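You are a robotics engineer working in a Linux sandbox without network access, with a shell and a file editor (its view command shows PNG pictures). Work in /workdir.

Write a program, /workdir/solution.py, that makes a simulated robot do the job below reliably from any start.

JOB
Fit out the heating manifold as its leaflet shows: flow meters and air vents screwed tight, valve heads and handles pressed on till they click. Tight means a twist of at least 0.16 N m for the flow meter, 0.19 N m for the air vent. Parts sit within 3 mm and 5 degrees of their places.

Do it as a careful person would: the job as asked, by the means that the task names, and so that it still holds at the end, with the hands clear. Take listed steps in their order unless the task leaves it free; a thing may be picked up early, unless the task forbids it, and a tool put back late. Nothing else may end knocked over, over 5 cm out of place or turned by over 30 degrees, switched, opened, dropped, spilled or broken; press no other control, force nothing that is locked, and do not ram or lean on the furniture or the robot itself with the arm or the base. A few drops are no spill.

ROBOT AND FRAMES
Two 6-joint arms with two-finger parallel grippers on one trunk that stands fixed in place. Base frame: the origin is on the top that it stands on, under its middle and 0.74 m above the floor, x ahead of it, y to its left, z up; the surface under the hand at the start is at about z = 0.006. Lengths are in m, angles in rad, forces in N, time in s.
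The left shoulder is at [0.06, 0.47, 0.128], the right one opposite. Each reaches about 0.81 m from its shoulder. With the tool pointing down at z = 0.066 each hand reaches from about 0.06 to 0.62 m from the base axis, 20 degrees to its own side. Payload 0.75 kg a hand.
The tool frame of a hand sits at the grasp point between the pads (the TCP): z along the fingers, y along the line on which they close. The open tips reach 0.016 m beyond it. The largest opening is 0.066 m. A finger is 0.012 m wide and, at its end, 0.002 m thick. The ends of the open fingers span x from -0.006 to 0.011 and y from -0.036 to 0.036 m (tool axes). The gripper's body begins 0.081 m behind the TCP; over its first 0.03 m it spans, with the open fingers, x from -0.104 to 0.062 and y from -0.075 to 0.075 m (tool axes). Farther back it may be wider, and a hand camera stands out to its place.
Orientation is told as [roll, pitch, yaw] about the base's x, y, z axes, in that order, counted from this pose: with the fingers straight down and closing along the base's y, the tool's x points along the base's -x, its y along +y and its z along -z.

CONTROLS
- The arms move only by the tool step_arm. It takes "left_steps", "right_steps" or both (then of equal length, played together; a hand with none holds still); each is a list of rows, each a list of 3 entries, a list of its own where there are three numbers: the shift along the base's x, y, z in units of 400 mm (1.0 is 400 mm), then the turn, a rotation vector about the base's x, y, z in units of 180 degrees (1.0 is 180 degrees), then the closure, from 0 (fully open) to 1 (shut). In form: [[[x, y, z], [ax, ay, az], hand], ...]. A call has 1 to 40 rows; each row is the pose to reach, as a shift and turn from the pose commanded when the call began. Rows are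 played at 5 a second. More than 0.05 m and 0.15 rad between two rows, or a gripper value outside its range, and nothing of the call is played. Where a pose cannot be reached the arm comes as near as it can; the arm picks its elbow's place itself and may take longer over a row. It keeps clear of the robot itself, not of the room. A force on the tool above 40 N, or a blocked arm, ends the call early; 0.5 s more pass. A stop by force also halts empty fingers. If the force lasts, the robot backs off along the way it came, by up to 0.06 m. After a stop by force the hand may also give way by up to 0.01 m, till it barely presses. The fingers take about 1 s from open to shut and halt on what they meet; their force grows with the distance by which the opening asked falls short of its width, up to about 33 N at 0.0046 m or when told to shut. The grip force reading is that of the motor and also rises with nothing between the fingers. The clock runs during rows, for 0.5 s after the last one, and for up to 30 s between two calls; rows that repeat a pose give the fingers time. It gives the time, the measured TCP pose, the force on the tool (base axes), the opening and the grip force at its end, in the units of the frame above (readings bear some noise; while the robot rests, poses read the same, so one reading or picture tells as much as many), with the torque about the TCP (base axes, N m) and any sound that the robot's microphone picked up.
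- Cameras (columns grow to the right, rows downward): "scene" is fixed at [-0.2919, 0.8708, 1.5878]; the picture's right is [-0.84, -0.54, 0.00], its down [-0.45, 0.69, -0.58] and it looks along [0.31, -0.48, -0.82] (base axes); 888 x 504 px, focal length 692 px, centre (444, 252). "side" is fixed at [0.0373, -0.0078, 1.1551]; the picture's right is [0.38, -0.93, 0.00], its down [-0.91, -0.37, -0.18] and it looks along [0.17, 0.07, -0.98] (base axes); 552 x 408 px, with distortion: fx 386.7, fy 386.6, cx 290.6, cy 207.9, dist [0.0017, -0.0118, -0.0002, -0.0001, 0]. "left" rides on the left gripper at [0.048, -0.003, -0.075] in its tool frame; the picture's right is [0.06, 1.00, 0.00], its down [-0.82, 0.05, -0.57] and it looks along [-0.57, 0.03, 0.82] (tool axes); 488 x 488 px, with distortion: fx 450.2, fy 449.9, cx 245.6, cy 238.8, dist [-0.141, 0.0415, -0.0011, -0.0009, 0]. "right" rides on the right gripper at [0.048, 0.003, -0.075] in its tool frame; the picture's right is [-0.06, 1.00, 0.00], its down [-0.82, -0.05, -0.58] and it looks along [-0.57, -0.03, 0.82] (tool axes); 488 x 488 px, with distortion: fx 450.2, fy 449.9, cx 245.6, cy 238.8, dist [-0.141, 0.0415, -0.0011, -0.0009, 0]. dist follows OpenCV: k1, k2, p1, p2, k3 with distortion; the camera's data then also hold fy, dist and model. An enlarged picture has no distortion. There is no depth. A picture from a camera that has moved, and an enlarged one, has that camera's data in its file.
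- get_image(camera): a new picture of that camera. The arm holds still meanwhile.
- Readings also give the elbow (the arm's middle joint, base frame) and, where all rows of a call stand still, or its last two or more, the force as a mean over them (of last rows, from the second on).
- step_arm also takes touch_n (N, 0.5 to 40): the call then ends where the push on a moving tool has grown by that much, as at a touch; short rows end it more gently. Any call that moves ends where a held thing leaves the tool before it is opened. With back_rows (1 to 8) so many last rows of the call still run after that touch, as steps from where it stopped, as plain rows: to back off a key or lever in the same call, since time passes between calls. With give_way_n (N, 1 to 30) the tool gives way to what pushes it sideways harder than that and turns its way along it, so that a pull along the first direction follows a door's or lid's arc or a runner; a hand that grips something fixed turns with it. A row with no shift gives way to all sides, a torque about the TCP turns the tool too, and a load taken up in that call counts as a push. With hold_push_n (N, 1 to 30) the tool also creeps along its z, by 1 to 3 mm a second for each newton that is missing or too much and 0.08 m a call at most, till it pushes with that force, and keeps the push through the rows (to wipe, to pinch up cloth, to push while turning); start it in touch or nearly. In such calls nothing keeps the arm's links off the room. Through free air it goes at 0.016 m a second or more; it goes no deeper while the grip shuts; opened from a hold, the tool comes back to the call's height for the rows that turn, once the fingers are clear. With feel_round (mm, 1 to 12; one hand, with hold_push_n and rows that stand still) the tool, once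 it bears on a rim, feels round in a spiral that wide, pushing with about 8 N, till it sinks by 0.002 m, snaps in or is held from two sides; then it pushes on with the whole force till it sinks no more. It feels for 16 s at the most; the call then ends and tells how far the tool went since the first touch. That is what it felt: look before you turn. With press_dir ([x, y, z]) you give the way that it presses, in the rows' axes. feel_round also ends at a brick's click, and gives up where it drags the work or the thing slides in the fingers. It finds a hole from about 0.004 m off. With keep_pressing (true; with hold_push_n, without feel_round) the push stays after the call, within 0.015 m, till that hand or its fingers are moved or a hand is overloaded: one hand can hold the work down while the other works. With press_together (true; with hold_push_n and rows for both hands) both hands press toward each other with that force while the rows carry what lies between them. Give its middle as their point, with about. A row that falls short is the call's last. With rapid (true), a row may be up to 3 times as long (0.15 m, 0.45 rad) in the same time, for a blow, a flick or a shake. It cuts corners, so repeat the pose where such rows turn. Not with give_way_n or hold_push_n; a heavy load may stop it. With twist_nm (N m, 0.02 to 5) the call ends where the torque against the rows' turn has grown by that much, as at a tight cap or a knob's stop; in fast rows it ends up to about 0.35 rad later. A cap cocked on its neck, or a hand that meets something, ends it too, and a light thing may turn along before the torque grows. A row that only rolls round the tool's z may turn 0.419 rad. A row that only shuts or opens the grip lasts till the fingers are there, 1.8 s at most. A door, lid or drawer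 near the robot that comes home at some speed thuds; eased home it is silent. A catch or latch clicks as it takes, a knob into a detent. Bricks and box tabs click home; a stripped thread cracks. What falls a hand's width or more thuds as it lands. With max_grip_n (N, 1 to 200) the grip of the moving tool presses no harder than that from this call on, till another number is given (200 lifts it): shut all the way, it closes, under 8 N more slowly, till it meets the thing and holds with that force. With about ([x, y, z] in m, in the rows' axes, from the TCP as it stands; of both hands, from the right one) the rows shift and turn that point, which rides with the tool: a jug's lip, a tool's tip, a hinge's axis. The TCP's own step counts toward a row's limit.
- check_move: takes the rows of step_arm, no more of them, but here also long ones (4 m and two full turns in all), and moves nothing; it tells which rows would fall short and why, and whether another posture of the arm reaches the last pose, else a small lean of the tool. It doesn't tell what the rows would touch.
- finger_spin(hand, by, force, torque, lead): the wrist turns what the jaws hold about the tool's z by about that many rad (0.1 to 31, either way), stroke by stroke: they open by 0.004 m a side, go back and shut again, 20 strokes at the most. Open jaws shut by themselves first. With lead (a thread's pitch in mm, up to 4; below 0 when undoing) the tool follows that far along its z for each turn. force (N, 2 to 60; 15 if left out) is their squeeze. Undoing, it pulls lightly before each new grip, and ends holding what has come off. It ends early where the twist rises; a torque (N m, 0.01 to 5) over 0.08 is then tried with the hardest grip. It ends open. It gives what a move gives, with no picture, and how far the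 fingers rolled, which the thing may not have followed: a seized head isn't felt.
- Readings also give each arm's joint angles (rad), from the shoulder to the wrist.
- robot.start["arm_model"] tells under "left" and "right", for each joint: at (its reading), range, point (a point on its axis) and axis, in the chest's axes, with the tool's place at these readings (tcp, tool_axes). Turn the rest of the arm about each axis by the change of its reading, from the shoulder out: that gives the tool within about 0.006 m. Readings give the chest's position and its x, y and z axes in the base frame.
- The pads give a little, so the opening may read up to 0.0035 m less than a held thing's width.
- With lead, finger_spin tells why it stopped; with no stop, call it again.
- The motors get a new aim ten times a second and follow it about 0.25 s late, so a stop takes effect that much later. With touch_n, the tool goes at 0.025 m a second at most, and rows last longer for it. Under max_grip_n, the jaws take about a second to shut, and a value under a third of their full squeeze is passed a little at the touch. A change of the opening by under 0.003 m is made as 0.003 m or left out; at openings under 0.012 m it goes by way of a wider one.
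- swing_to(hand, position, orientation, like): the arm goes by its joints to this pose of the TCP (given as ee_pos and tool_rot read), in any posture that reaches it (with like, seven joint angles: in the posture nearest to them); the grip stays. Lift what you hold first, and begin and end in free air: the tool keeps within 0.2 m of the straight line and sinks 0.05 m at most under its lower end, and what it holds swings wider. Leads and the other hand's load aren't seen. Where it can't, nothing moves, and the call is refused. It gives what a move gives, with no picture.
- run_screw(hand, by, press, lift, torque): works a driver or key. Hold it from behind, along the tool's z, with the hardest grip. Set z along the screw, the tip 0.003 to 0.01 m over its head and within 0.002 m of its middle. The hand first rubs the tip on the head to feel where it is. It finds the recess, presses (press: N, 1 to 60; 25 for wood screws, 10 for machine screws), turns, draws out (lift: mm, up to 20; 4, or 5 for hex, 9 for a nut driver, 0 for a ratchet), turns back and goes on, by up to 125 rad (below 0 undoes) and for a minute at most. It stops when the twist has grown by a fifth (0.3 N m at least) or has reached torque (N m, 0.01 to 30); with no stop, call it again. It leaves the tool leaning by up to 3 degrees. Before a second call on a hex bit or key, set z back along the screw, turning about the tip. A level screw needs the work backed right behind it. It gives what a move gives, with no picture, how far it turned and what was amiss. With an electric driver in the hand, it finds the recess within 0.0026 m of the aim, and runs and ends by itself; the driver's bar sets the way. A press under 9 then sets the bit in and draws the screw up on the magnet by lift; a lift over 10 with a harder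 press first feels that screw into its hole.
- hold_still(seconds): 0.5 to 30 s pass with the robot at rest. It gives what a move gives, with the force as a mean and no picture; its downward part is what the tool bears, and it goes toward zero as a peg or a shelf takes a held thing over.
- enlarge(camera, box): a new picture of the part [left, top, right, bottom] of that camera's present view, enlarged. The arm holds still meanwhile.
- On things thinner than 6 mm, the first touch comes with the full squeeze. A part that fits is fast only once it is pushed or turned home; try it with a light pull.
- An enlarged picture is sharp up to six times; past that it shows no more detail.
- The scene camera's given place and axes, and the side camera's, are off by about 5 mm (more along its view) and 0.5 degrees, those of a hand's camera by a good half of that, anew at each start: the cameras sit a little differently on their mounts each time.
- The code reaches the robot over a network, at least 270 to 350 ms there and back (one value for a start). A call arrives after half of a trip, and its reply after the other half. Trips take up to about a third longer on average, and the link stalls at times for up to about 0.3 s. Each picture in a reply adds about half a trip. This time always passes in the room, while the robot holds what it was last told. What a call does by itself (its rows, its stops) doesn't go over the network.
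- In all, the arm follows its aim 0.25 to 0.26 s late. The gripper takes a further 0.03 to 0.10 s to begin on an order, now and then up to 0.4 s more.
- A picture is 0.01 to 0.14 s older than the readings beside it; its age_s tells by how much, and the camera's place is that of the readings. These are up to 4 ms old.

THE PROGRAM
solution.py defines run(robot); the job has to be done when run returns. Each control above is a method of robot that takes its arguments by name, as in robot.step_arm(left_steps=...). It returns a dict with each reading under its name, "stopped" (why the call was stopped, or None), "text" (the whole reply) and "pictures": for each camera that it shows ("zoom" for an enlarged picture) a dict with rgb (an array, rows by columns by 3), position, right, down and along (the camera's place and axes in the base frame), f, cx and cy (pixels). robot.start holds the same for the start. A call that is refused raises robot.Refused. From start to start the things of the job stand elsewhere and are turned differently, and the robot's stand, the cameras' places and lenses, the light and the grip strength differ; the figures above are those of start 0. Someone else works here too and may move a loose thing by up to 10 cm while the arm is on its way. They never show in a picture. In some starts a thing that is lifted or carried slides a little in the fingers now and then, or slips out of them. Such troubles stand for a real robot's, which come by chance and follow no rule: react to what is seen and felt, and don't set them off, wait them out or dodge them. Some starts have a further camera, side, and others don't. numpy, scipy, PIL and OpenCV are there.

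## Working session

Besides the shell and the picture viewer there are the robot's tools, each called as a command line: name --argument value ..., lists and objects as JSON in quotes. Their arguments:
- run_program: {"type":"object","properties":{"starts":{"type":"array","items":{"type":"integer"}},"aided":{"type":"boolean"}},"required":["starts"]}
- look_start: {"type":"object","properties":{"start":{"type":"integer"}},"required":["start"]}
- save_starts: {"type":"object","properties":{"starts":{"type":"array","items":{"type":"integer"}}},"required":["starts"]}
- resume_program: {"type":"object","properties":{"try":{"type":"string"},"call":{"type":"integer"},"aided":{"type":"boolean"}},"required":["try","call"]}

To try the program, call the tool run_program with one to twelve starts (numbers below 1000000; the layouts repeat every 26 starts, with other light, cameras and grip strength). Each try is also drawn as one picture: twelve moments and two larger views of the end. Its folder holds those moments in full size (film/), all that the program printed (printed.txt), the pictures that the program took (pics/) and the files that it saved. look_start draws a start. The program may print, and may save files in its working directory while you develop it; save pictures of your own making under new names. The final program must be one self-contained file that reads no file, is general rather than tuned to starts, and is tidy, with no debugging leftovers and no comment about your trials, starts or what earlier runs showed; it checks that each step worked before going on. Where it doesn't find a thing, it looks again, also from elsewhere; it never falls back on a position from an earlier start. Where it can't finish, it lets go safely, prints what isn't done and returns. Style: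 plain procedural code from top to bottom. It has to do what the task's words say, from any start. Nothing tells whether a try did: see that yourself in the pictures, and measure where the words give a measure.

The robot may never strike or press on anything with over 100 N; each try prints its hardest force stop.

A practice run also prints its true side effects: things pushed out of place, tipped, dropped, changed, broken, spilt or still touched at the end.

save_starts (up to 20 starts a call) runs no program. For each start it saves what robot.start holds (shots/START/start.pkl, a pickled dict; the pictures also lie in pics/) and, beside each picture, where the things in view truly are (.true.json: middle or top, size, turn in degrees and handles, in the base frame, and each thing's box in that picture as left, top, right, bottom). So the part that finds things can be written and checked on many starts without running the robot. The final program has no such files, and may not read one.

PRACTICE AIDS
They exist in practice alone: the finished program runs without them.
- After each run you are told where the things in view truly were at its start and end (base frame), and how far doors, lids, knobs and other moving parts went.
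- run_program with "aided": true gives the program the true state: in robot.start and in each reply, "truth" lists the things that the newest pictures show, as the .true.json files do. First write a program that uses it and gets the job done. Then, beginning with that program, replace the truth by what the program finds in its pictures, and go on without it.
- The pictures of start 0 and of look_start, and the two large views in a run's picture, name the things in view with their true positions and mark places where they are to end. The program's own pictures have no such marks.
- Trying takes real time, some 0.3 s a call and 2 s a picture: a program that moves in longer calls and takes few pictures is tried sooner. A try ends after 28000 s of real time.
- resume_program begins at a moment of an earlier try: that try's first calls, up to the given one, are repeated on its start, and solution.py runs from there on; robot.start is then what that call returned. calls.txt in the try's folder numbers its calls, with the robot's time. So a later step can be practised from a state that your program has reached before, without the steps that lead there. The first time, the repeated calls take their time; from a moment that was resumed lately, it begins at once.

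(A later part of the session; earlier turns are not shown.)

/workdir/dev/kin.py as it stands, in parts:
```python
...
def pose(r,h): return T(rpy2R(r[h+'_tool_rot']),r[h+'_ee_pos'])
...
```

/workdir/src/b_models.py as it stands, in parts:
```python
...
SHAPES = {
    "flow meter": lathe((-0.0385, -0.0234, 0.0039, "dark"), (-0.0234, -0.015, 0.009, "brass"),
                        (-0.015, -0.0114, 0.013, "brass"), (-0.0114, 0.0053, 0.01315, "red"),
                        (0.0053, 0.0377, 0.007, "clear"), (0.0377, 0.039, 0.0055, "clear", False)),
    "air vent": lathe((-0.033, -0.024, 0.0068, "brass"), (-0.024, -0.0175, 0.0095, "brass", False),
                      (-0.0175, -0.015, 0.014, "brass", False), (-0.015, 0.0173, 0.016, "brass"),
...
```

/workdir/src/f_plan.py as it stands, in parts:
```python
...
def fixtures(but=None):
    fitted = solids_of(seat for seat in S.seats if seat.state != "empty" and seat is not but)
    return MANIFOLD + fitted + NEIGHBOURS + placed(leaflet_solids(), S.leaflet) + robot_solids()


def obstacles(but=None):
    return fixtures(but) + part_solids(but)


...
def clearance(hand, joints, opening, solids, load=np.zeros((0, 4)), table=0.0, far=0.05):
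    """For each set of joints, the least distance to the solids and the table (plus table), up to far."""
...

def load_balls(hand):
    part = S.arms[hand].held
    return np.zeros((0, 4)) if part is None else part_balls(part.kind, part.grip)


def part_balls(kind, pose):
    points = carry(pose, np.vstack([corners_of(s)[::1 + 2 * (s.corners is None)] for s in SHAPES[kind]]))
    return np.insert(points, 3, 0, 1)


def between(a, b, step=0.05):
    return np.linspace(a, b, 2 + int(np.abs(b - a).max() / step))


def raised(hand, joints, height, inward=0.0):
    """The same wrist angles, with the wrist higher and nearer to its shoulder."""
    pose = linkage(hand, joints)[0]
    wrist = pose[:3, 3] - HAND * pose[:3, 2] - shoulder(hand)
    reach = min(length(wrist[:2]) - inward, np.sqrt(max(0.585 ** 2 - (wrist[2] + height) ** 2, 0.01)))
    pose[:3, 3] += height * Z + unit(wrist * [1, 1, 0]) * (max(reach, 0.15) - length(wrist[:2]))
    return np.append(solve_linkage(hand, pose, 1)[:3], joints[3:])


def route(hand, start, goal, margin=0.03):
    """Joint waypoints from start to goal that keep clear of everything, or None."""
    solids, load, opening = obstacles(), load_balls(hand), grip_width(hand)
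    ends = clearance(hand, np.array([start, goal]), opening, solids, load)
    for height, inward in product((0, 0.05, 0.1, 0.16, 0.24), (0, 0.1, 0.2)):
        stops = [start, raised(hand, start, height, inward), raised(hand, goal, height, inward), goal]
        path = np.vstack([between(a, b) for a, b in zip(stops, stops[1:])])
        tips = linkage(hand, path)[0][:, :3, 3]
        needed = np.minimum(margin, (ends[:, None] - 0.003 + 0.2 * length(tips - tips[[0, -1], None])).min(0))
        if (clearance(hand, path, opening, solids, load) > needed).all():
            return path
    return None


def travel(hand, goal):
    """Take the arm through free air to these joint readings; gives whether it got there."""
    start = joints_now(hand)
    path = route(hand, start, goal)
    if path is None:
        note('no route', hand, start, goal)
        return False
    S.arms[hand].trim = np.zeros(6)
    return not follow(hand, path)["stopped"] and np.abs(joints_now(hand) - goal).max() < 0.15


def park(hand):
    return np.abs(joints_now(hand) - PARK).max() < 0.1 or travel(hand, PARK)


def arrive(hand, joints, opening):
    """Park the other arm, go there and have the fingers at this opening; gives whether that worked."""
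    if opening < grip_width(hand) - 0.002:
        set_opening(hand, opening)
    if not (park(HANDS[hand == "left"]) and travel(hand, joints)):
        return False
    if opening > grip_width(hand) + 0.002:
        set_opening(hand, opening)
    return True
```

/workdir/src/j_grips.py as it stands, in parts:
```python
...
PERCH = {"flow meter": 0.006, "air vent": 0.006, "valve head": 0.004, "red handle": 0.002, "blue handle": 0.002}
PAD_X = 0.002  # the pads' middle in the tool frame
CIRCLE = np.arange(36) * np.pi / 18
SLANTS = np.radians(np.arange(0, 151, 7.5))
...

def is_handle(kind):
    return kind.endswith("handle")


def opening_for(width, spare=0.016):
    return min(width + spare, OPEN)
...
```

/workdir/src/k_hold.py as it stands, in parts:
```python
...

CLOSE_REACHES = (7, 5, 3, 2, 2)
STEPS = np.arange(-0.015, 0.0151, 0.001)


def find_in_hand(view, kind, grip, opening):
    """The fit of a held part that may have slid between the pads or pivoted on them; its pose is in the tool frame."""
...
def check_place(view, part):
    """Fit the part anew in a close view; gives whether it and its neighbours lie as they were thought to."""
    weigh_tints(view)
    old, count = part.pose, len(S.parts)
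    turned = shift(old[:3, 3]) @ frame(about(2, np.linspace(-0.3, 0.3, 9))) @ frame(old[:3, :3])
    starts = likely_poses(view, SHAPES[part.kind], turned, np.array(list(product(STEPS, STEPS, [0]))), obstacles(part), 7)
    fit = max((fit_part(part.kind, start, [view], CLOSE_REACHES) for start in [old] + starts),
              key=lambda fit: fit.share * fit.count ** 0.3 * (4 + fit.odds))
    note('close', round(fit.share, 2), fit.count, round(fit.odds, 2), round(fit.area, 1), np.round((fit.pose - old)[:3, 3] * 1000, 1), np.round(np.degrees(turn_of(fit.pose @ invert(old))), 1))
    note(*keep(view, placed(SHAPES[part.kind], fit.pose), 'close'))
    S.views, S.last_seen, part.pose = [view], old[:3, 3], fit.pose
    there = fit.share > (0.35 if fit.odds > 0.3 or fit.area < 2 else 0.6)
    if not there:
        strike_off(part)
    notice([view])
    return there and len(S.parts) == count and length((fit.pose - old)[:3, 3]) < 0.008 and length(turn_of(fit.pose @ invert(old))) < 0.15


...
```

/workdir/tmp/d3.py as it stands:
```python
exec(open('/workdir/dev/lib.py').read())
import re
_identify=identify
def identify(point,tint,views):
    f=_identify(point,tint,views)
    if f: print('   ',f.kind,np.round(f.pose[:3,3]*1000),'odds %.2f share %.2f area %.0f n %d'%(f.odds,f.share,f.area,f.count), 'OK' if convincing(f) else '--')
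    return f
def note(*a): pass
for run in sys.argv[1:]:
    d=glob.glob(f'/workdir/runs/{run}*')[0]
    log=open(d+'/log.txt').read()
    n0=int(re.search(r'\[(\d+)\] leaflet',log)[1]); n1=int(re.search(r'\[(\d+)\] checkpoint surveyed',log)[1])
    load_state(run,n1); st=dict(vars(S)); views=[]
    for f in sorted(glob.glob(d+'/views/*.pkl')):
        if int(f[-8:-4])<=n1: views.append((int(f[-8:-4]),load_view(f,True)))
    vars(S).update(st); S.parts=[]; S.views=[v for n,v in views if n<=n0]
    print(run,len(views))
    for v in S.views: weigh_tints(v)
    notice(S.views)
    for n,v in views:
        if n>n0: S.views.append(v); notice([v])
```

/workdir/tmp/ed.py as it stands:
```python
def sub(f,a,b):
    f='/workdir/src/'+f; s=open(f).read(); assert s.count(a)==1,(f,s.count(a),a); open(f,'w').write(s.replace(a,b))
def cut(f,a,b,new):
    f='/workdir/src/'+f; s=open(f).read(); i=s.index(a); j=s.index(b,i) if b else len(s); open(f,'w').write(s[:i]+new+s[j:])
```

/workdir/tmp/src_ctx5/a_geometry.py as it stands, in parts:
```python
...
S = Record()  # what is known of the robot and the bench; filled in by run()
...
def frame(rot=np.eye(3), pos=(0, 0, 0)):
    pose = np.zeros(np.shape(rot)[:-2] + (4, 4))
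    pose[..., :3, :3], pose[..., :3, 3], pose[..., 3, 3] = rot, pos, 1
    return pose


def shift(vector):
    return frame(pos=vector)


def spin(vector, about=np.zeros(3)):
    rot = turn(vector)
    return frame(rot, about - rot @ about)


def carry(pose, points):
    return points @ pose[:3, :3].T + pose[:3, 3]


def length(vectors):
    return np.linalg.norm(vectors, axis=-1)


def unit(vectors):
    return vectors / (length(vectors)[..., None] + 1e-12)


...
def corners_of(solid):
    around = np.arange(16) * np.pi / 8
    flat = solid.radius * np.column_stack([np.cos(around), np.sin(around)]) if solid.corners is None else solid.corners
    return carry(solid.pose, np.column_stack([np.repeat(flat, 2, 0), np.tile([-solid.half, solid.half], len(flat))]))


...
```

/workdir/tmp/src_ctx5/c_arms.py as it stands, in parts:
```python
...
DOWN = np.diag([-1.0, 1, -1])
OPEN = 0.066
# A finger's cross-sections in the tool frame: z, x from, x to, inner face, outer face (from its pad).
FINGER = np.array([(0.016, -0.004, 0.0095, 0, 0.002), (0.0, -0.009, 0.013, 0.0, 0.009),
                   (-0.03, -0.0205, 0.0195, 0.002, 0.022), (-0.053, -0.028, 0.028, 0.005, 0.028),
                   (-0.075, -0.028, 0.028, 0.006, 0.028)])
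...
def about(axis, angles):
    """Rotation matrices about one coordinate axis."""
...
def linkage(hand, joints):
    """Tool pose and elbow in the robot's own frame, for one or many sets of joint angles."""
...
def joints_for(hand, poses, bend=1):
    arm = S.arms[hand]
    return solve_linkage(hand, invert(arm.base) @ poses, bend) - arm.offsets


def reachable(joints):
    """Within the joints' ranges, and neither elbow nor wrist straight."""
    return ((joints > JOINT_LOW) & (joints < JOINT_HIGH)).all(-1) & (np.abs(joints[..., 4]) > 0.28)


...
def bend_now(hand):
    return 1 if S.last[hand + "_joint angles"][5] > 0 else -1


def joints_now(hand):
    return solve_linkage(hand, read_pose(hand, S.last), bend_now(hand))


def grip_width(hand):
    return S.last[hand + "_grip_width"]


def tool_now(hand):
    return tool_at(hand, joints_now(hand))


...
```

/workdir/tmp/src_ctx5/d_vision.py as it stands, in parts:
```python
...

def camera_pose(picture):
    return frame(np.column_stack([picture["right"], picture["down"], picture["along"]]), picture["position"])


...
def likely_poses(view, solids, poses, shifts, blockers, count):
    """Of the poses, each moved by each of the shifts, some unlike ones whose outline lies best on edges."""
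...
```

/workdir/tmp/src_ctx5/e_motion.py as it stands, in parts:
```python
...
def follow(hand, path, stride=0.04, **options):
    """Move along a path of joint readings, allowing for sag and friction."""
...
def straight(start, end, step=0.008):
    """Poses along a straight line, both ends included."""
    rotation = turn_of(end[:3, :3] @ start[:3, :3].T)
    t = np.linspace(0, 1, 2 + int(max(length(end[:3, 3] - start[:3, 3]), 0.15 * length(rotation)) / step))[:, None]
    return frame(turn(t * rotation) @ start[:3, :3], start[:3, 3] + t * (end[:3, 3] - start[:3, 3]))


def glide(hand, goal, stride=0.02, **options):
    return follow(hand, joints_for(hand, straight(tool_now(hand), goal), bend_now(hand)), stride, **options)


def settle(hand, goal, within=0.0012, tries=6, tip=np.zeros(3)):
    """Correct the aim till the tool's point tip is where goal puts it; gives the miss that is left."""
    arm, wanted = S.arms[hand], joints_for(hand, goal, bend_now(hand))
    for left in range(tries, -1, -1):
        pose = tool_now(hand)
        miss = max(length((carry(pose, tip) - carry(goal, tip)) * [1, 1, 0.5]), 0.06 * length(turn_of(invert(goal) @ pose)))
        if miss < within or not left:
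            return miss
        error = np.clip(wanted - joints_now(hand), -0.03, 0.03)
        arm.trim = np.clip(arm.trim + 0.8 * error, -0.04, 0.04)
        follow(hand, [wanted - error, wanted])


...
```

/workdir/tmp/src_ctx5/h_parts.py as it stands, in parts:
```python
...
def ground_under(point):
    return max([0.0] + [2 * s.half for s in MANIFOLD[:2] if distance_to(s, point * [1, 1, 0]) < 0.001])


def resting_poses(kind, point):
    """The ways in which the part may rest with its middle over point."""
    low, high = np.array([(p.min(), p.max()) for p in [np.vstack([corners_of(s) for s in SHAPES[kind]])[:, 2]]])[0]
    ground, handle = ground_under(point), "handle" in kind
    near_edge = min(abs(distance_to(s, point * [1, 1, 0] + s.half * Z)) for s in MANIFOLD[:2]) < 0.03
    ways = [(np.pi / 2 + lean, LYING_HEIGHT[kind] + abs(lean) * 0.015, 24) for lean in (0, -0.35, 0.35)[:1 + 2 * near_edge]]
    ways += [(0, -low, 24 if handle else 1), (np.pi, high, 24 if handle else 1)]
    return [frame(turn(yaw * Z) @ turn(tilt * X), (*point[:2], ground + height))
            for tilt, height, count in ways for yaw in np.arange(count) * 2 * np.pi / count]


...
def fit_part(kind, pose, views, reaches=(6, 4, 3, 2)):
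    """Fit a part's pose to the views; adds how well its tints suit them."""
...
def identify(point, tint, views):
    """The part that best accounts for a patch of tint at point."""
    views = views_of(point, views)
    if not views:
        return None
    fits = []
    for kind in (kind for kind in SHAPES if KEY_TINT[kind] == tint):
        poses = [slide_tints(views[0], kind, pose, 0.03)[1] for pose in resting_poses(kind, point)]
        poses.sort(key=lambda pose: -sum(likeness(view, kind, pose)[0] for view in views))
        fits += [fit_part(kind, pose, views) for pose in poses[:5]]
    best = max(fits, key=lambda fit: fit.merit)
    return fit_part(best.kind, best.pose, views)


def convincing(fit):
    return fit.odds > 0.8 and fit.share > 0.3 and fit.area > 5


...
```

```bash
cd /workdir && python3 - <<'E'
exec(open('/workdir/tmp/ed.py').read())
# --- motion
sub('e_motion.py','def settle(hand, goal','''def feel_to(hand, goal, stride, force, slack):
    """Glide toward goal till the tool is within slack of it or barred; gives how far it is short.

    The joints' friction feigns a touch as they set off, so they are set going first, and a stop is tried again.
    """
    for attempt in range(4):
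        start = tool_now(hand)
        glide(hand, straight(start, goal, 0.0025)[1])
        stopped = glide(hand, goal, stride, touch_n=force)["stopped"]
        moved, short = (length((tool_now(hand) - pose)[:3, 3]) for pose in (start, goal))
        if not stopped or short < slack or attempt and moved < 0.0015:
            break
        note('early touch', round(short * 1000, 1))
    return short


def settle(hand, goal''')
# --- planning
cut('f_plan.py','def load_balls(hand):','def between(','''def part_balls(kind, pose):
    rims = [corners_of(s).reshape(-1, 2, 3)[::1 + (s.corners is None)] for s in SHAPES[kind]]
    points = [np.linspace(rim[:, 0], rim[:, 1], 2 + int(s.half / 0.005)).reshape(-1, 3) for s, rim in zip(SHAPES[kind], rims)]
    return np.insert(carry(pose, np.vstack(points)), 3, 0, 1)


def pivoted(grip, angle):
    """The grip after the part has turned about the line between the pads."""
    return spin(angle * Y, np.array([PAD_X, 0, min(grip[2, 3], FINGER[0, 0] - 0.004)])) @ grip


def load_balls(hand, angle=0.0):
    part = S.arms[hand].held
    return np.zeros((0, 4)) if part is None else part_balls(part.kind, pivoted(part.grip, angle))


''')
sub('f_plan.py','def between(a, b, step=0.05):','def between(a, b, step=0.03):')
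cut('f_plan.py','def route(hand','def park(hand','''def route(hand, start, goal, margin=0.03):
    """Joint waypoints from start to goal that keep well clear of everything, else the least tight ones, or None."""
    solids, load, opening, tight = obstacles(), load_balls(hand), grip_width(hand), []
    ends = clearance(hand, np.array([start, goal]), opening, solids, load)
    for height, inward in product((0, 0.05, 0.1, 0.16, 0.24), (0, 0.1, 0.2)):
        stops = [start, raised(hand, start, height, inward), raised(hand, goal, height, inward), goal]
        path = np.vstack([between(a, b) for a, b in zip(stops, stops[1:])])
        tips, gaps = linkage(hand, path)[0][:, :3, 3], clearance(hand, path, opening, solids, load)
        spare = gaps - np.minimum(margin, (ends[:, None] - 0.003 + 0.2 * length(tips - tips[[0, -1], None])).min(0))
        if spare.min() > 0:
            return path
        if spare.min() > -0.01 and gaps.min() > min(ends.min() - 0.003, 0.005):
            tight.append((spare.min(), path))
    return max(tight, key=lambda option: option[0])[1] if tight else None


def roomiest(hand, asides, ways, far, angles):
    """Of the moves by an aside and then far along a way, the one that leaves fingers and load the most room.

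    The load may pivot by one of the angles where it has to. Gives the least room, the tool's path and the pivot.
    """
    tool, steps = tool_now(hand), np.linspace(0, far, 1 + round(far / 0.01))[:, None]
    moves = np.array([aside + steps * way for aside, way in product(asides, ways)])
    paths = frame(np.broadcast_to(tool[:3, :3], (*moves.shape, 3)), tool[:3, 3] + moves)
    joints, solids = joints_for(hand, paths, bend_now(hand)), obstacles()
    gaps = np.array([clearance(hand, joints.reshape(-1, 6), grip_width(hand), solids, load_balls(hand, angle), far=0.008)
                     - 0.003 * abs(angle) for angle in angles]).reshape(-1, *moves.shape[:2])
    room = np.where(reachable(joints), gaps.max(0), -0.05)
    best = (room[:, 1:].min(1) + room.mean(1) + 0.03 * moves[:, -1, 2] - 0.02 * length(moves[:, 0])).argmax()
    forced = np.array(angles)[gaps[:, best].argmax(0)][gaps[0, best] < -0.002]
    return room[best, 1:].min(), paths[best], max(forced, key=abs, default=0.0)


def lift_out(hand):
    """Lift the hand and its load out of a tight place; gives whether they came free, else they go back."""
    tool, part = tool_now(hand), S.arms[hand].held
    ways = [unit(np.array([x, y, 1]) - back * tool[:3, 2]) for back, x, y in product((0, 0.6, 3), (0, -0.3, 0.3), (0, -0.3, 0.3))]
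    room, path, angle = roomiest(hand, [np.zeros(3)], ways, 0.06, [0.0])
    if room < 0 and part:
        asides = np.array(list(product(np.linspace(-0.008, 0.008, 7), np.linspace(-0.024, 0.024, 9), [0.005])))
        room, path, angle = roomiest(hand, asides, ways[::9], 0.09, [0.0, -0.35, 0.35, -0.7, 0.7, -1.05, 1.05])
        note('tight lift', round(room * 1000, 1), np.round((path[[0, -1]] - tool)[:, :3, 3].ravel() * 1000), angle)
        feel_to(hand, path[0], 0.005, 12, 0.004)
        settle(hand, path[0], 0.001, 4)
    if feel_to(hand, path[-1], 0.008, 22, 0.012) > 0.025 and grip_width(hand) > 0.004:
        note('jammed')
        glide(hand, path[0], 0.005)
        glide(hand, tool, 0.005)
        return False
    if part:
        part.grip = pivoted(part.grip, angle)
    return True


def travel(hand, goal):
    """Take the arm through free air to these joint readings; gives whether it got there."""
    path = route(hand, joints_now(hand), goal)
    if path is None and clearance(hand, joints_now(hand)[None], grip_width(hand), obstacles(), load_balls(hand))[0] < 0.03:
        lift_out(hand)
        path = route(hand, joints_now(hand), goal)
    if path is None:
        note('no route', hand, joints_now(hand), goal)
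        return False
    S.arms[hand].trim = np.zeros(6)
    return not follow(hand, path)["stopped"] and np.abs(joints_now(hand) - goal).max() < 0.15


''')
sub('j_grips.py','''PAD_X = 0.002  # the pads' middle in the tool frame\n''','')
sub('c_arms.py','OPEN = 0.066\n','OPEN = 0.066\nPAD_X = 0.002  # the pads\' middle in the tool frame\n')
# --- parts
sub('d_vision.py','def camera_pose(picture):','''CLOSE_REACHES = (7, 5, 3, 2, 2)  # pixels, from round to round of a fit
STEPS = np.arange(-0.015, 0.0151, 0.001)


def camera_pose(picture):''')
sub('k_hold.py','''CLOSE_REACHES = (7, 5, 3, 2, 2)
STEPS = np.arange(-0.015, 0.0151, 0.001)


''','')
sub('h_parts.py','def identify(point','''def refit_part(kind, pose, views):
    """The best fit of a part that lies somewhere near this pose."""
    turned = shift(pose[:3, 3]) @ frame(about(2, np.linspace(-0.3, 0.3, 9))) @ frame(pose[:3, :3])
    starts = likely_poses(views[0], SHAPES[kind], turned, 1.3 * np.array(list(product(STEPS, STEPS, [0]))), fixtures(), 7)
    return max((fit_part(kind, start, views, CLOSE_REACHES) for start in [pose] + starts),
               key=lambda fit: fit.share * fit.count ** 0.3 * (4 + fit.odds))


def identify(point''')
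sub('h_parts.py','    return fit_part(best.kind, best.pose, views)','    return refit_part(best.kind, best.pose, views)')
sub('h_parts.py','    return fit.odds > 0.8 and fit.share > 0.3 and fit.area > 5','''    return fit.share > (0.35 if fit.odds > 0.8 else 0.55) and fit.odds > -0.3 and fit.area > (4 if is_handle(fit.kind) else 8)''')
cut('k_hold.py','    turned = shift(old[:3, 3]) @ frame(about(2, np.linspace(-0.3','    note(\'close\'','''    fit = refit_part(part.kind, old, [view])
''')
sub('j_grips.py','''def is_handle(kind):
    return kind.endswith("handle")


''','')
open('/workdir/src/b_models.py','a').write('''def is_handle(kind):
    return kind.endswith("handle")


''')
sub('h_parts.py','''    ground, handle = ground_under(point), "handle" in kind''','''    ground, handle = ground_under(point), is_handle(kind)''')
E
tail -12 src/b_models.py; sed -i 's/print(.   .,f.kind/print("   ",f.kind/' tmp/d3.py
(python3 tmp/d3.py 035_start31 035_start33 > tmp/o1 2>&1 & python3 tmp/d3.py 035_start28 035_start36 > tmp/o2 2>&1; wait); grep -hv "OK" tmp/o1 tmp/o2 | cut -c1-100; grep -h OK tmp/o1 tmp/o2 | awk '{print $1,$2,$(NF-7),$(NF-5),$(NF-3)}' | sort | awk '{printf "%s; ",$0}'
```

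```text
    "flow meter": [shift(FLOW + y * Y + 0.015 * Z) for y in PORTS_Y],
    "air vent": [shift(top + VENT_Y * Y + 0.024 * Z) for top in (FLOW, RETURN)],
    "valve head": [shift(RETURN + y * Y + 0.0335 * Z) for y in PORTS_Y],
    "red handle": [shift(FLOW + STEM_Y * Y + 0.018 * Z) @ spin(np.pi / 2 * Z)],
    "blue handle": [shift(RETURN + STEM_Y * Y + 0.018 * Z) @ spin(np.pi / 2 * Z)],
}


def is_handle(kind):
    return kind.endswith("handle")


[ 0.343 -0.004] [ 0.002 -0.007  0.001] [array([ 0.342, -0.005]), array([ 0.343, -0.004])]
035_start31 21
    blue handle [-86. 277.   7.] odds 2.30 share 0.59 area 3 n 107 --
[0.348 0.002] [-0.01   0.002 -0.004] [array([0.364, 0.001]), array([0.332, 0.004])]
035_start33 39
    valve head [  -3. -366.   20.] odds 0.87 share 0.22 area 82 n 1342 --
    valve head [ -20. -365.   21.] odds 0.69 share 0.21 area 85 n 1329 --
    air vent [  19. -199.   32.] odds -1.74 share 0.09 area 53 n 1328 --
    valve head [  -1. -389.   27.] odds 0.32 share 0.16 area 53 n 1099 --
    valve head [ -21. -359.   28.] odds 0.31 share 0.14 area 79 n 1355 --
[0.351 0.092] [-0.011 -0.001 -0.008] [array([0.351, 0.092]), array([0.351, 0.091])]
035_start28 22
    valve head [ -16. -367.   19.] odds 0.63 share 0.21 area 70 n 1062 --
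    valve head [  -4. -373.   28.] odds 0.86 share 0.16 area 57 n 1107 --
    valve head [  -3. -370.   18.] odds 0.62 share 0.14 area 70 n 1094 --
    valve head [ -15. -366.   19.] odds 0.57 share 0.17 area 75 n 1107 --
    valve head [  -2. -366.   18.] odds 0.73 share 0.15 area 59 n 871 --
[0.344 0.198] [-0.     0.003  0.003] [array([0.351, 0.2  ]), array([0.336, 0.196])]
035_start36 26
    valve head [ 366. -347.   18.] odds 1.56 share 0.26 area 32 n 536 --
    valve head [   0. -350.   24.] odds -0.31 share 0.28 area 54 n 846 --
    valve head [  17. -382.   27.] odds 0.50 share 0.16 area 20 n 602 --
    valve head [  -8. -378.   28.] odds 0.35 share 0.16 area 20 n 380 --
    valve head [ -14. -391.   20.] odds -0.12 share 0.18 area 23 n 395 --
    valve head [ -17. -372.   20.] odds 0.47 share 0.17 area 47 n 717 --
    valve head [  -9. -372.   27.] odds 0.59 share 0.16 area 40 n 659 --
    valve head [  -7. -376.   21.] odds 0.61 share 0.15 area 68 n 1086 --
air vent 1.37 0.67 74; air vent 1.87 0.66 73; air vent 2.04 0.61 67; air vent 2.18 0.64 57; air vent 2.32 0.57 67; air vent 2.38 0.67 69; air vent 2.64 0.49 63; air vent 2.64 0.64 64; blue handle 2.32 0.73 34; blue handle 2.60 0.68 37; blue handle 2.62 0.75 13; blue handle 2.64 0.65 12; flow meter 0.19 0.75 49; flow meter 0.79 0.76 25; flow meter 1.23 0.72 50; flow meter 1.31 0.64 27; flow meter 1.42 0.76 38; flow meter 1.45 0.67 58; flow meter 1.45 0.74 48; flow meter 1.48 0.80 54; flow meter 1.54 0.70 52; flow meter 1.54 0.80 43; flow meter 1.58 0.72 53; flow meter 1.60 0.82 47; flow meter 1.62 0.70 54; flow meter 1.74 0.73 37; flow meter 1.83 0.74 39; flow meter 1.95 0.64 42; red handle 1.65 0.49 10; red handle 2.30 0.65 12; red handle 2.55 0.64 17; red handle 2.55 0.74 23; red handle 2.59 0.84 30; red handle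 2.61 0.83 30; valve head 0.12 0.80 63; valve head 0.79 0.69 32; valve head 0.89 0.64 84; valve head 1.41 0.74 94; valve head 1.49 0.79 86; valve head 1.50 0.86 44; valve head 1.62 0.72 84; valve head 1.62 0.77 24; valve head 1.62 0.78 40; valve head 1.77 0.80 91; valve head 1.83 0.78 90; valve head 1.85 0.81 41; valve head 2.09 0.74 66; valve head 2.10 0.69 91; valve head 2.15 0.76 76; valve head 2.47 0.78 65; valve head 2.51 0.76 44; valve head 2.58 0.73 54; 
```

```bash
cd /workdir && wc -l src/*.py && cat build.py && cat tmp/ed.py && cat src/a_geometry.py src/b_models.py
```

```text
  184 src/a_geometry.py
   67 src/b_models.py
  110 src/c_arms.py
  186 src/d_vision.py
  117 src/e_motion.py
  180 src/f_plan.py
  104 src/g_calib.py
  174 src/h_parts.py
  116 src/i_survey.py
  219 src/j_grips.py
  128 src/k_hold.py
  213 src/l_fasten.py
  106 src/m_run.py
   49 src/x_dev.py
 1953 total
"""build.py [exp]: concatenates src into solution.py; with a name, appends the dev harness and exp/NAME.py"""
import glob,sys,re
core=''.join(open(f).read() for f in sorted(glob.glob('/workdir/src/[a-w]_*.py')))
if len(sys.argv)>1:
    out=core+open('/workdir/src/x_dev.py').read()+''.join(open(f'/workdir/exp/{n}.py').read() for n in sys.argv[1:])
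else:
    out=''.join(l for l in core.splitlines(True) if not re.match(r'\s*(note|checkpoint)\(',l)).rstrip()+'\n'
open('/workdir/solution.py','w').write(out); compile(out,'solution.py','exec'); print(len(out.splitlines()),'lines')
def sub(f,a,b):
    f='/workdir/src/'+f; s=open(f).read(); assert s.count(a)==1,(f,s.count(a),a); open(f,'w').write(s.replace(a,b))
def cut(f,a,b,new):
    f='/workdir/src/'+f; s=open(f).read(); i=s.index(a); j=s.index(b,i) if b else len(s); open(f,'w').write(s[:i]+new+s[j:])
"""Fit out the heating manifold: flow meters, air vents, valve heads, handles.

All places are reckoned in the manifold's frame (origin under the middle of its
ports, x away from the robot, y along the pipes toward the ball valves, z up).
"""
from itertools import product
from types import SimpleNamespace as Record

import cv2
import numpy as np
from scipy.optimize import least_squares
from scipy.spatial.transform import Rotation

HANDS = ("left", "right")
X, Y, Z = np.eye(3)
S = Record()  # what is known of the robot and the bench; filled in by run()


# ---------------------------------------------------------------- frames

def turn(vector):
    return Rotation.from_rotvec(vector).as_matrix()


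def turn_of(matrix):
    return Rotation.from_matrix(matrix[..., :3, :3]).as_rotvec()


def frame(rot=np.eye(3), pos=(0, 0, 0)):
    pose = np.zeros(np.shape(rot)[:-2] + (4, 4))
    pose[..., :3, :3], pose[..., :3, 3], pose[..., 3, 3] = rot, pos, 1
    return pose


def shift(vector):
    return frame(pos=vector)


def spin(vector, about=np.zeros(3)):
    rot = turn(vector)
    return frame(rot, about - rot @ about)


def carry(pose, points):
    return points @ pose[:3, :3].T + pose[:3, 3]


def length(vectors):
    return np.linalg.norm(vectors, axis=-1)


def unit(vectors):
    return vectors / (length(vectors)[..., None] + 1e-12)


def angle_between(a, b):
    return np.arctan2(length(np.cross(a, b)), np.dot(a, b))


def axis_frame(axis, pos):
    """A frame with its z along axis and its x level."""
    z = unit(np.asarray(axis, float))
    x = unit(np.cross(Z, z)) if abs(z[2]) < 0.999 else unit(np.cross(Y, z))
    return frame(np.column_stack([x, np.cross(z, x), z]), pos)


invert = np.linalg.inv


# ---------------------------------------------------------------- solids

def prism(corners, half, pose, colour=None, sharp=True):
    """A convex polygon (counter-clockwise) drawn out along z. Sharp: its edges show."""
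    corners = np.array(corners, float)
    normals = unit(np.roll(corners, -1, 0) - corners)[:, ::-1] * [1, -1]
    return Record(pose=pose, half=half, radius=length(corners).max(), corners=corners, normals=normals,
                  offsets=(normals * corners).sum(1), colour=colour, sharp=sharp)


def box(x, y, z, colour=None, sharp=True):
    a, b = (x[1] - x[0]) / 2, (y[1] - y[0]) / 2
    return prism([(a, b), (-a, b), (-a, -b), (a, -b)], (z[1] - z[0]) / 2,
                 shift(np.mean([x, y, z], 1)), colour, sharp)


def rod(a, b, radius, colour=None, sharp=True):
    """A cylinder from a to b; with a equal to b, the rim of an upright hole."""
    a, b = np.array(a, float), np.array(b, float)
    return Record(pose=axis_frame(b - a if length(b - a) else Z, (a + b) / 2), half=length(b - a) / 2,
                  radius=radius, corners=None, colour=colour, sharp=sharp)


def lathe(*sections):
    return [rod(low * Z, high * Z, *rest) for low, high, *rest in sections]


def placed(solids, pose):
    return [Record(**{**vars(s), "pose": pose @ s.pose}) for s in solids]


def corners_of(solid):
    around = np.arange(16) * np.pi / 8
    flat = solid.radius * np.column_stack([np.cos(around), np.sin(around)]) if solid.corners is None else solid.corners
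    return carry(solid.pose, np.column_stack([np.repeat(flat, 2, 0), np.tile([-solid.half, solid.half], len(flat))]))


def surface_of(solids, step=0.002):
    """Points all over the solids' sides and ends."""
    points = []
    for solid in solids:
        low, high = corners_of(solid).reshape(-1, 2, 3).swapaxes(0, 1)
        ring = np.vstack([np.linspace(a, b, 1 + int(length(b - a) / step), False) for a, b in zip(low, np.roll(low, -1, 0))])
        rise = np.linspace(0, 1, 2 + int(2 * solid.half / step))[:, None, None] * (high[0] - low[0])
        inner = np.vstack([low.mean(0) + scale * (ring[::2] - low.mean(0)) for scale in (0.4, 0.7)])
        points += [(ring + rise).reshape(-1, 3), (inner + rise[[0, -1]]).reshape(-1, 3)]
    return np.vstack(points)


def distance_to(solid, points):
    local = (points - solid.pose[:3, 3]) @ solid.pose[:3, :3]
    if solid.corners is None:
        side = np.hypot(local[..., 0], local[..., 1]) - solid.radius
    else:
        side = (local[..., :2] @ solid.normals.T - solid.offsets).max(-1)
    end = np.abs(local[..., 2]) - solid.half
    return np.hypot(np.maximum(side, 0), np.maximum(end, 0)) + np.minimum(np.maximum(side, end), 0)


def ray_entry(solid, eye, rays, shrink=0.0):
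    """How far along each ray (in units of its length) the solid is entered; inf if it is missed."""
    o, d = (eye - solid.pose[:3, 3]) @ solid.pose[:3, :3], rays @ solid.pose[:3, :3] + 1e-12
    ends = (np.array([[-1], [1]]) * (solid.half - shrink) - o[2]) / d[:, 2]
    near, far = ends.min(0), ends.max(0)
    if solid.corners is None:
        a, b = d[:, 0] ** 2 + d[:, 1] ** 2, d[:, :2] @ o[:2]
        root = np.sqrt(np.maximum(b * b - a * (o[:2] @ o[:2] - (solid.radius - shrink) ** 2), 0))
        near, far = np.maximum(near, (-b - root) / a), np.minimum(far, (-b + root) / a)
    else:
        rate = solid.normals @ d[:, :2].T
        cut = (solid.offsets - shrink - solid.normals @ o[:2])[:, None] / rate
        near = np.maximum(near, np.where(rate < 0, cut, -np.inf).max(0))
        far = np.minimum(far, np.where(rate > 0, cut, np.inf).min(0))
    return np.where((near < far) & (far > 0), near, np.inf)


def hidden(solids, eye, points):
    """Which of the points the solids cover, seen from eye."""
    covered, rays = np.zeros(len(points), bool), points - eye
    solids = [s for s in solids if s.half > 0.0006]
    if not solids or not len(points):
        return covered
    centres = np.array([s.pose[:3, 3] for s in solids]) - eye
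    aside = (centres ** 2).sum(1) - ((unit(rays) @ centres.T) ** 2).max(0)
    for solid, squared in zip(solids, aside):
        if squared < solid.radius ** 2 + solid.half ** 2:
            covered |= ray_entry(solid, eye, rays, 0.0005) < 1
    return covered


def outline(solids, eye, step):
    """Points along the edges and contours of solids as seen from eye, with their tangents."""
    points, tangents = [], []
    for solid in (s for s in solids if s.sharp):
        ends = (-solid.half, solid.half) if solid.half else (0,)
        flat, runs, lines = solid.corners, [], []
        if flat is None:
            count = max(int(9 * solid.radius / step), 10)
            around = np.arange(count) * 2 * np.pi / count
            ring = np.column_stack([np.cos(around), np.sin(around), 0 * around])
            runs = [(ring * solid.radius + z * Z, ring[:, [1, 0, 2]] * [-1, 1, 0]) for z in ends]
            e = (eye - solid.pose[:3, 3]) @ solid.pose[:3, :3]
            graze = np.arctan2(e[1], e[0]) + np.array([-1, 1]) * np.arccos(solid.radius / max(length(e[:2]), solid.radius))
            flat = solid.radius * np.column_stack([np.cos(graze), np.sin(graze)])
        else:
            lines = [((*a, z), (*b, z)) for a, b in zip(flat, np.roll(flat, -1, 0)) for z in ends]
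        for a, b in np.array(lines + [((*p, -solid.half), (*p, solid.half)) for p in flat]):
            count = round(length(b - a) / step)
            along = (np.arange(count)[:, None] + 0.5) / max(count, 1)
            runs.append((a + along * (b - a), np.tile(unit(b - a), (count, 1))))
        points.append(carry(solid.pose, np.vstack([p for p, _ in runs])))
        tangents.append(np.vstack([t for _, t in runs]) @ solid.pose[:3, :3].T)
    return np.vstack(points), np.vstack(tangents)


# ---------------------------------------------------------------- the manifold and its parts

FLOW, RETURN = np.array([0.045, 0, 0.108]), np.array([-0.045, 0, 0.074])  # middle of each bar's top
PORTS_Y, VENT_Y, STEM_Y = (-0.075, -0.025, 0.025, 0.075), -0.135, 0.1354
BOARD_TOP, RACK_TOP = 0.012, 0.028
METER_HOLES = [np.array([x, y, RACK_TOP]) for x in (-0.08, -0.02) for y in (-0.235, -0.295)]
VENT_HOLES = [np.array([0.042, y, RACK_TOP]) for y in (-0.235, -0.295)]


def manifold_solids():
    solids = [box((-0.075, 0.075), (-0.165, 0.175), (0, BOARD_TOP), "wood"),
              box((-0.108, 0.07), (-0.323, -0.207), (0, RACK_TOP), "wood")]
    solids += [rod(p, p, 0.0097) for p in METER_HOLES] + [rod(p, p, 0.0067) for p in VENT_HOLES]
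    for top, colour in ((FLOW, "red"), (RETURN, "blue")):
        across = (-0.0169, 0.0169)
        bar = [box(across, (-0.155, 0.1075), (-0.033, 0), "brass"),
               box((-0.0170, -0.0169), (0.044, 0.0985), (-0.025, -0.0087), colour),
               box(across, (0.094, 0.106), (BOARD_TOP - top[2], -0.033)),
               box(across, (-0.111, -0.099), (BOARD_TOP - top[2], -0.033)),
               rod(VENT_Y * Y, VENT_Y * Y, 0.008),
               box((-0.0035, 0.0035), (STEM_Y - 0.005, STEM_Y + 0.005), (0.005, 0.015)),
               rod((0, STEM_Y, 0.001), (0, STEM_Y, 0.005), 0.01),
               rod((0, 0.1075, -0.0165), (0, 0.165, -0.0165), 0.0175, None, False),
               rod((0, 0.165, -0.0165), (0, 0.181, -0.0165), 0.011, None, False),
               rod((0, 0.181, -0.0165), (0, 0.188, -0.0165), 0.0124, colour)]
        bar += [rod((0, y, -0.051), (0, y, -0.033), 0.01, colour, False) for y in PORTS_Y]
        solids += placed(bar, shift(top))
    spigot = lathe((0, 0.0055, 0.016, None, False), (0.0055, 0.0163, 0.014), (0.0163, 0.0205, 0.0018))
    for y in PORTS_Y:
        solids += [rod(FLOW + y * Y, FLOW + y * Y, 0.0095)] + placed(spigot, shift(RETURN + y * Y))
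    return solids


def handle_solids(colour):
    wing = [(0.0093, -0.0088), (0.0246, -0.0056), (0.0281, -0.0015), (0.0276, 0.0113), (0.0224, 0.013), (0.0093, 0.0037)]
    wings = [prism(wing, 0.003, spin(a * Z) @ spin(np.pi / 2 * X), colour) for a in (0, np.pi)]
    return [box((-0.0093, 0.0093), (-0.0078, 0.0078), (-0.013, 0.004), colour), rod(0.004 * Z, 0.0052 * Z, 0.0036, "grey")] + wings


MANIFOLD = manifold_solids()
SHAPES = {
    "flow meter": lathe((-0.0385, -0.0234, 0.0039, "dark"), (-0.0234, -0.015, 0.009, "brass"),
                        (-0.015, -0.0114, 0.013, "brass"), (-0.0114, 0.0053, 0.01315, "red"),
                        (0.0053, 0.0377, 0.007, "clear"), (0.0377, 0.039, 0.0055, "clear", False)),
    "air vent": lathe((-0.033, -0.024, 0.0068, "brass"), (-0.024, -0.0175, 0.0095, "brass", False),
                      (-0.0175, -0.015, 0.014, "brass", False), (-0.015, 0.0173, 0.016, "brass"),
                      (0.0173, 0.0238, 0.017, "brass"), (0.0238, 0.0251, 0.0158, "brass"), (0.0251, 0.033, 0.0044, "dark")),
    "valve head": lathe((-0.0275, -0.0115, 0.0198, "grey"), (-0.0275, -0.0275, 0.0152, "grey"),
                        (-0.0115, 0.0221, 0.020, "white"), (0.0221, 0.025, 0.0165, "white", False),
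                        (0.025, 0.0275, 0.008, "blue")),
    "red handle": handle_solids("red"),
    "blue handle": handle_solids("blue"),
}
# Where the middle of each part sits when it is home, in the leaflet's order.
HOMES = {
    "flow meter": [shift(FLOW + y * Y + 0.015 * Z) for y in PORTS_Y],
    "air vent": [shift(top + VENT_Y * Y + 0.024 * Z) for top in (FLOW, RETURN)],
    "valve head": [shift(RETURN + y * Y + 0.0335 * Z) for y in PORTS_Y],
    "red handle": [shift(FLOW + STEM_Y * Y + 0.018 * Z) @ spin(np.pi / 2 * Z)],
    "blue handle": [shift(RETURN + STEM_Y * Y + 0.018 * Z) @ spin(np.pi / 2 * Z)],
}


def is_handle(kind):
    return kind.endswith("handle")
```

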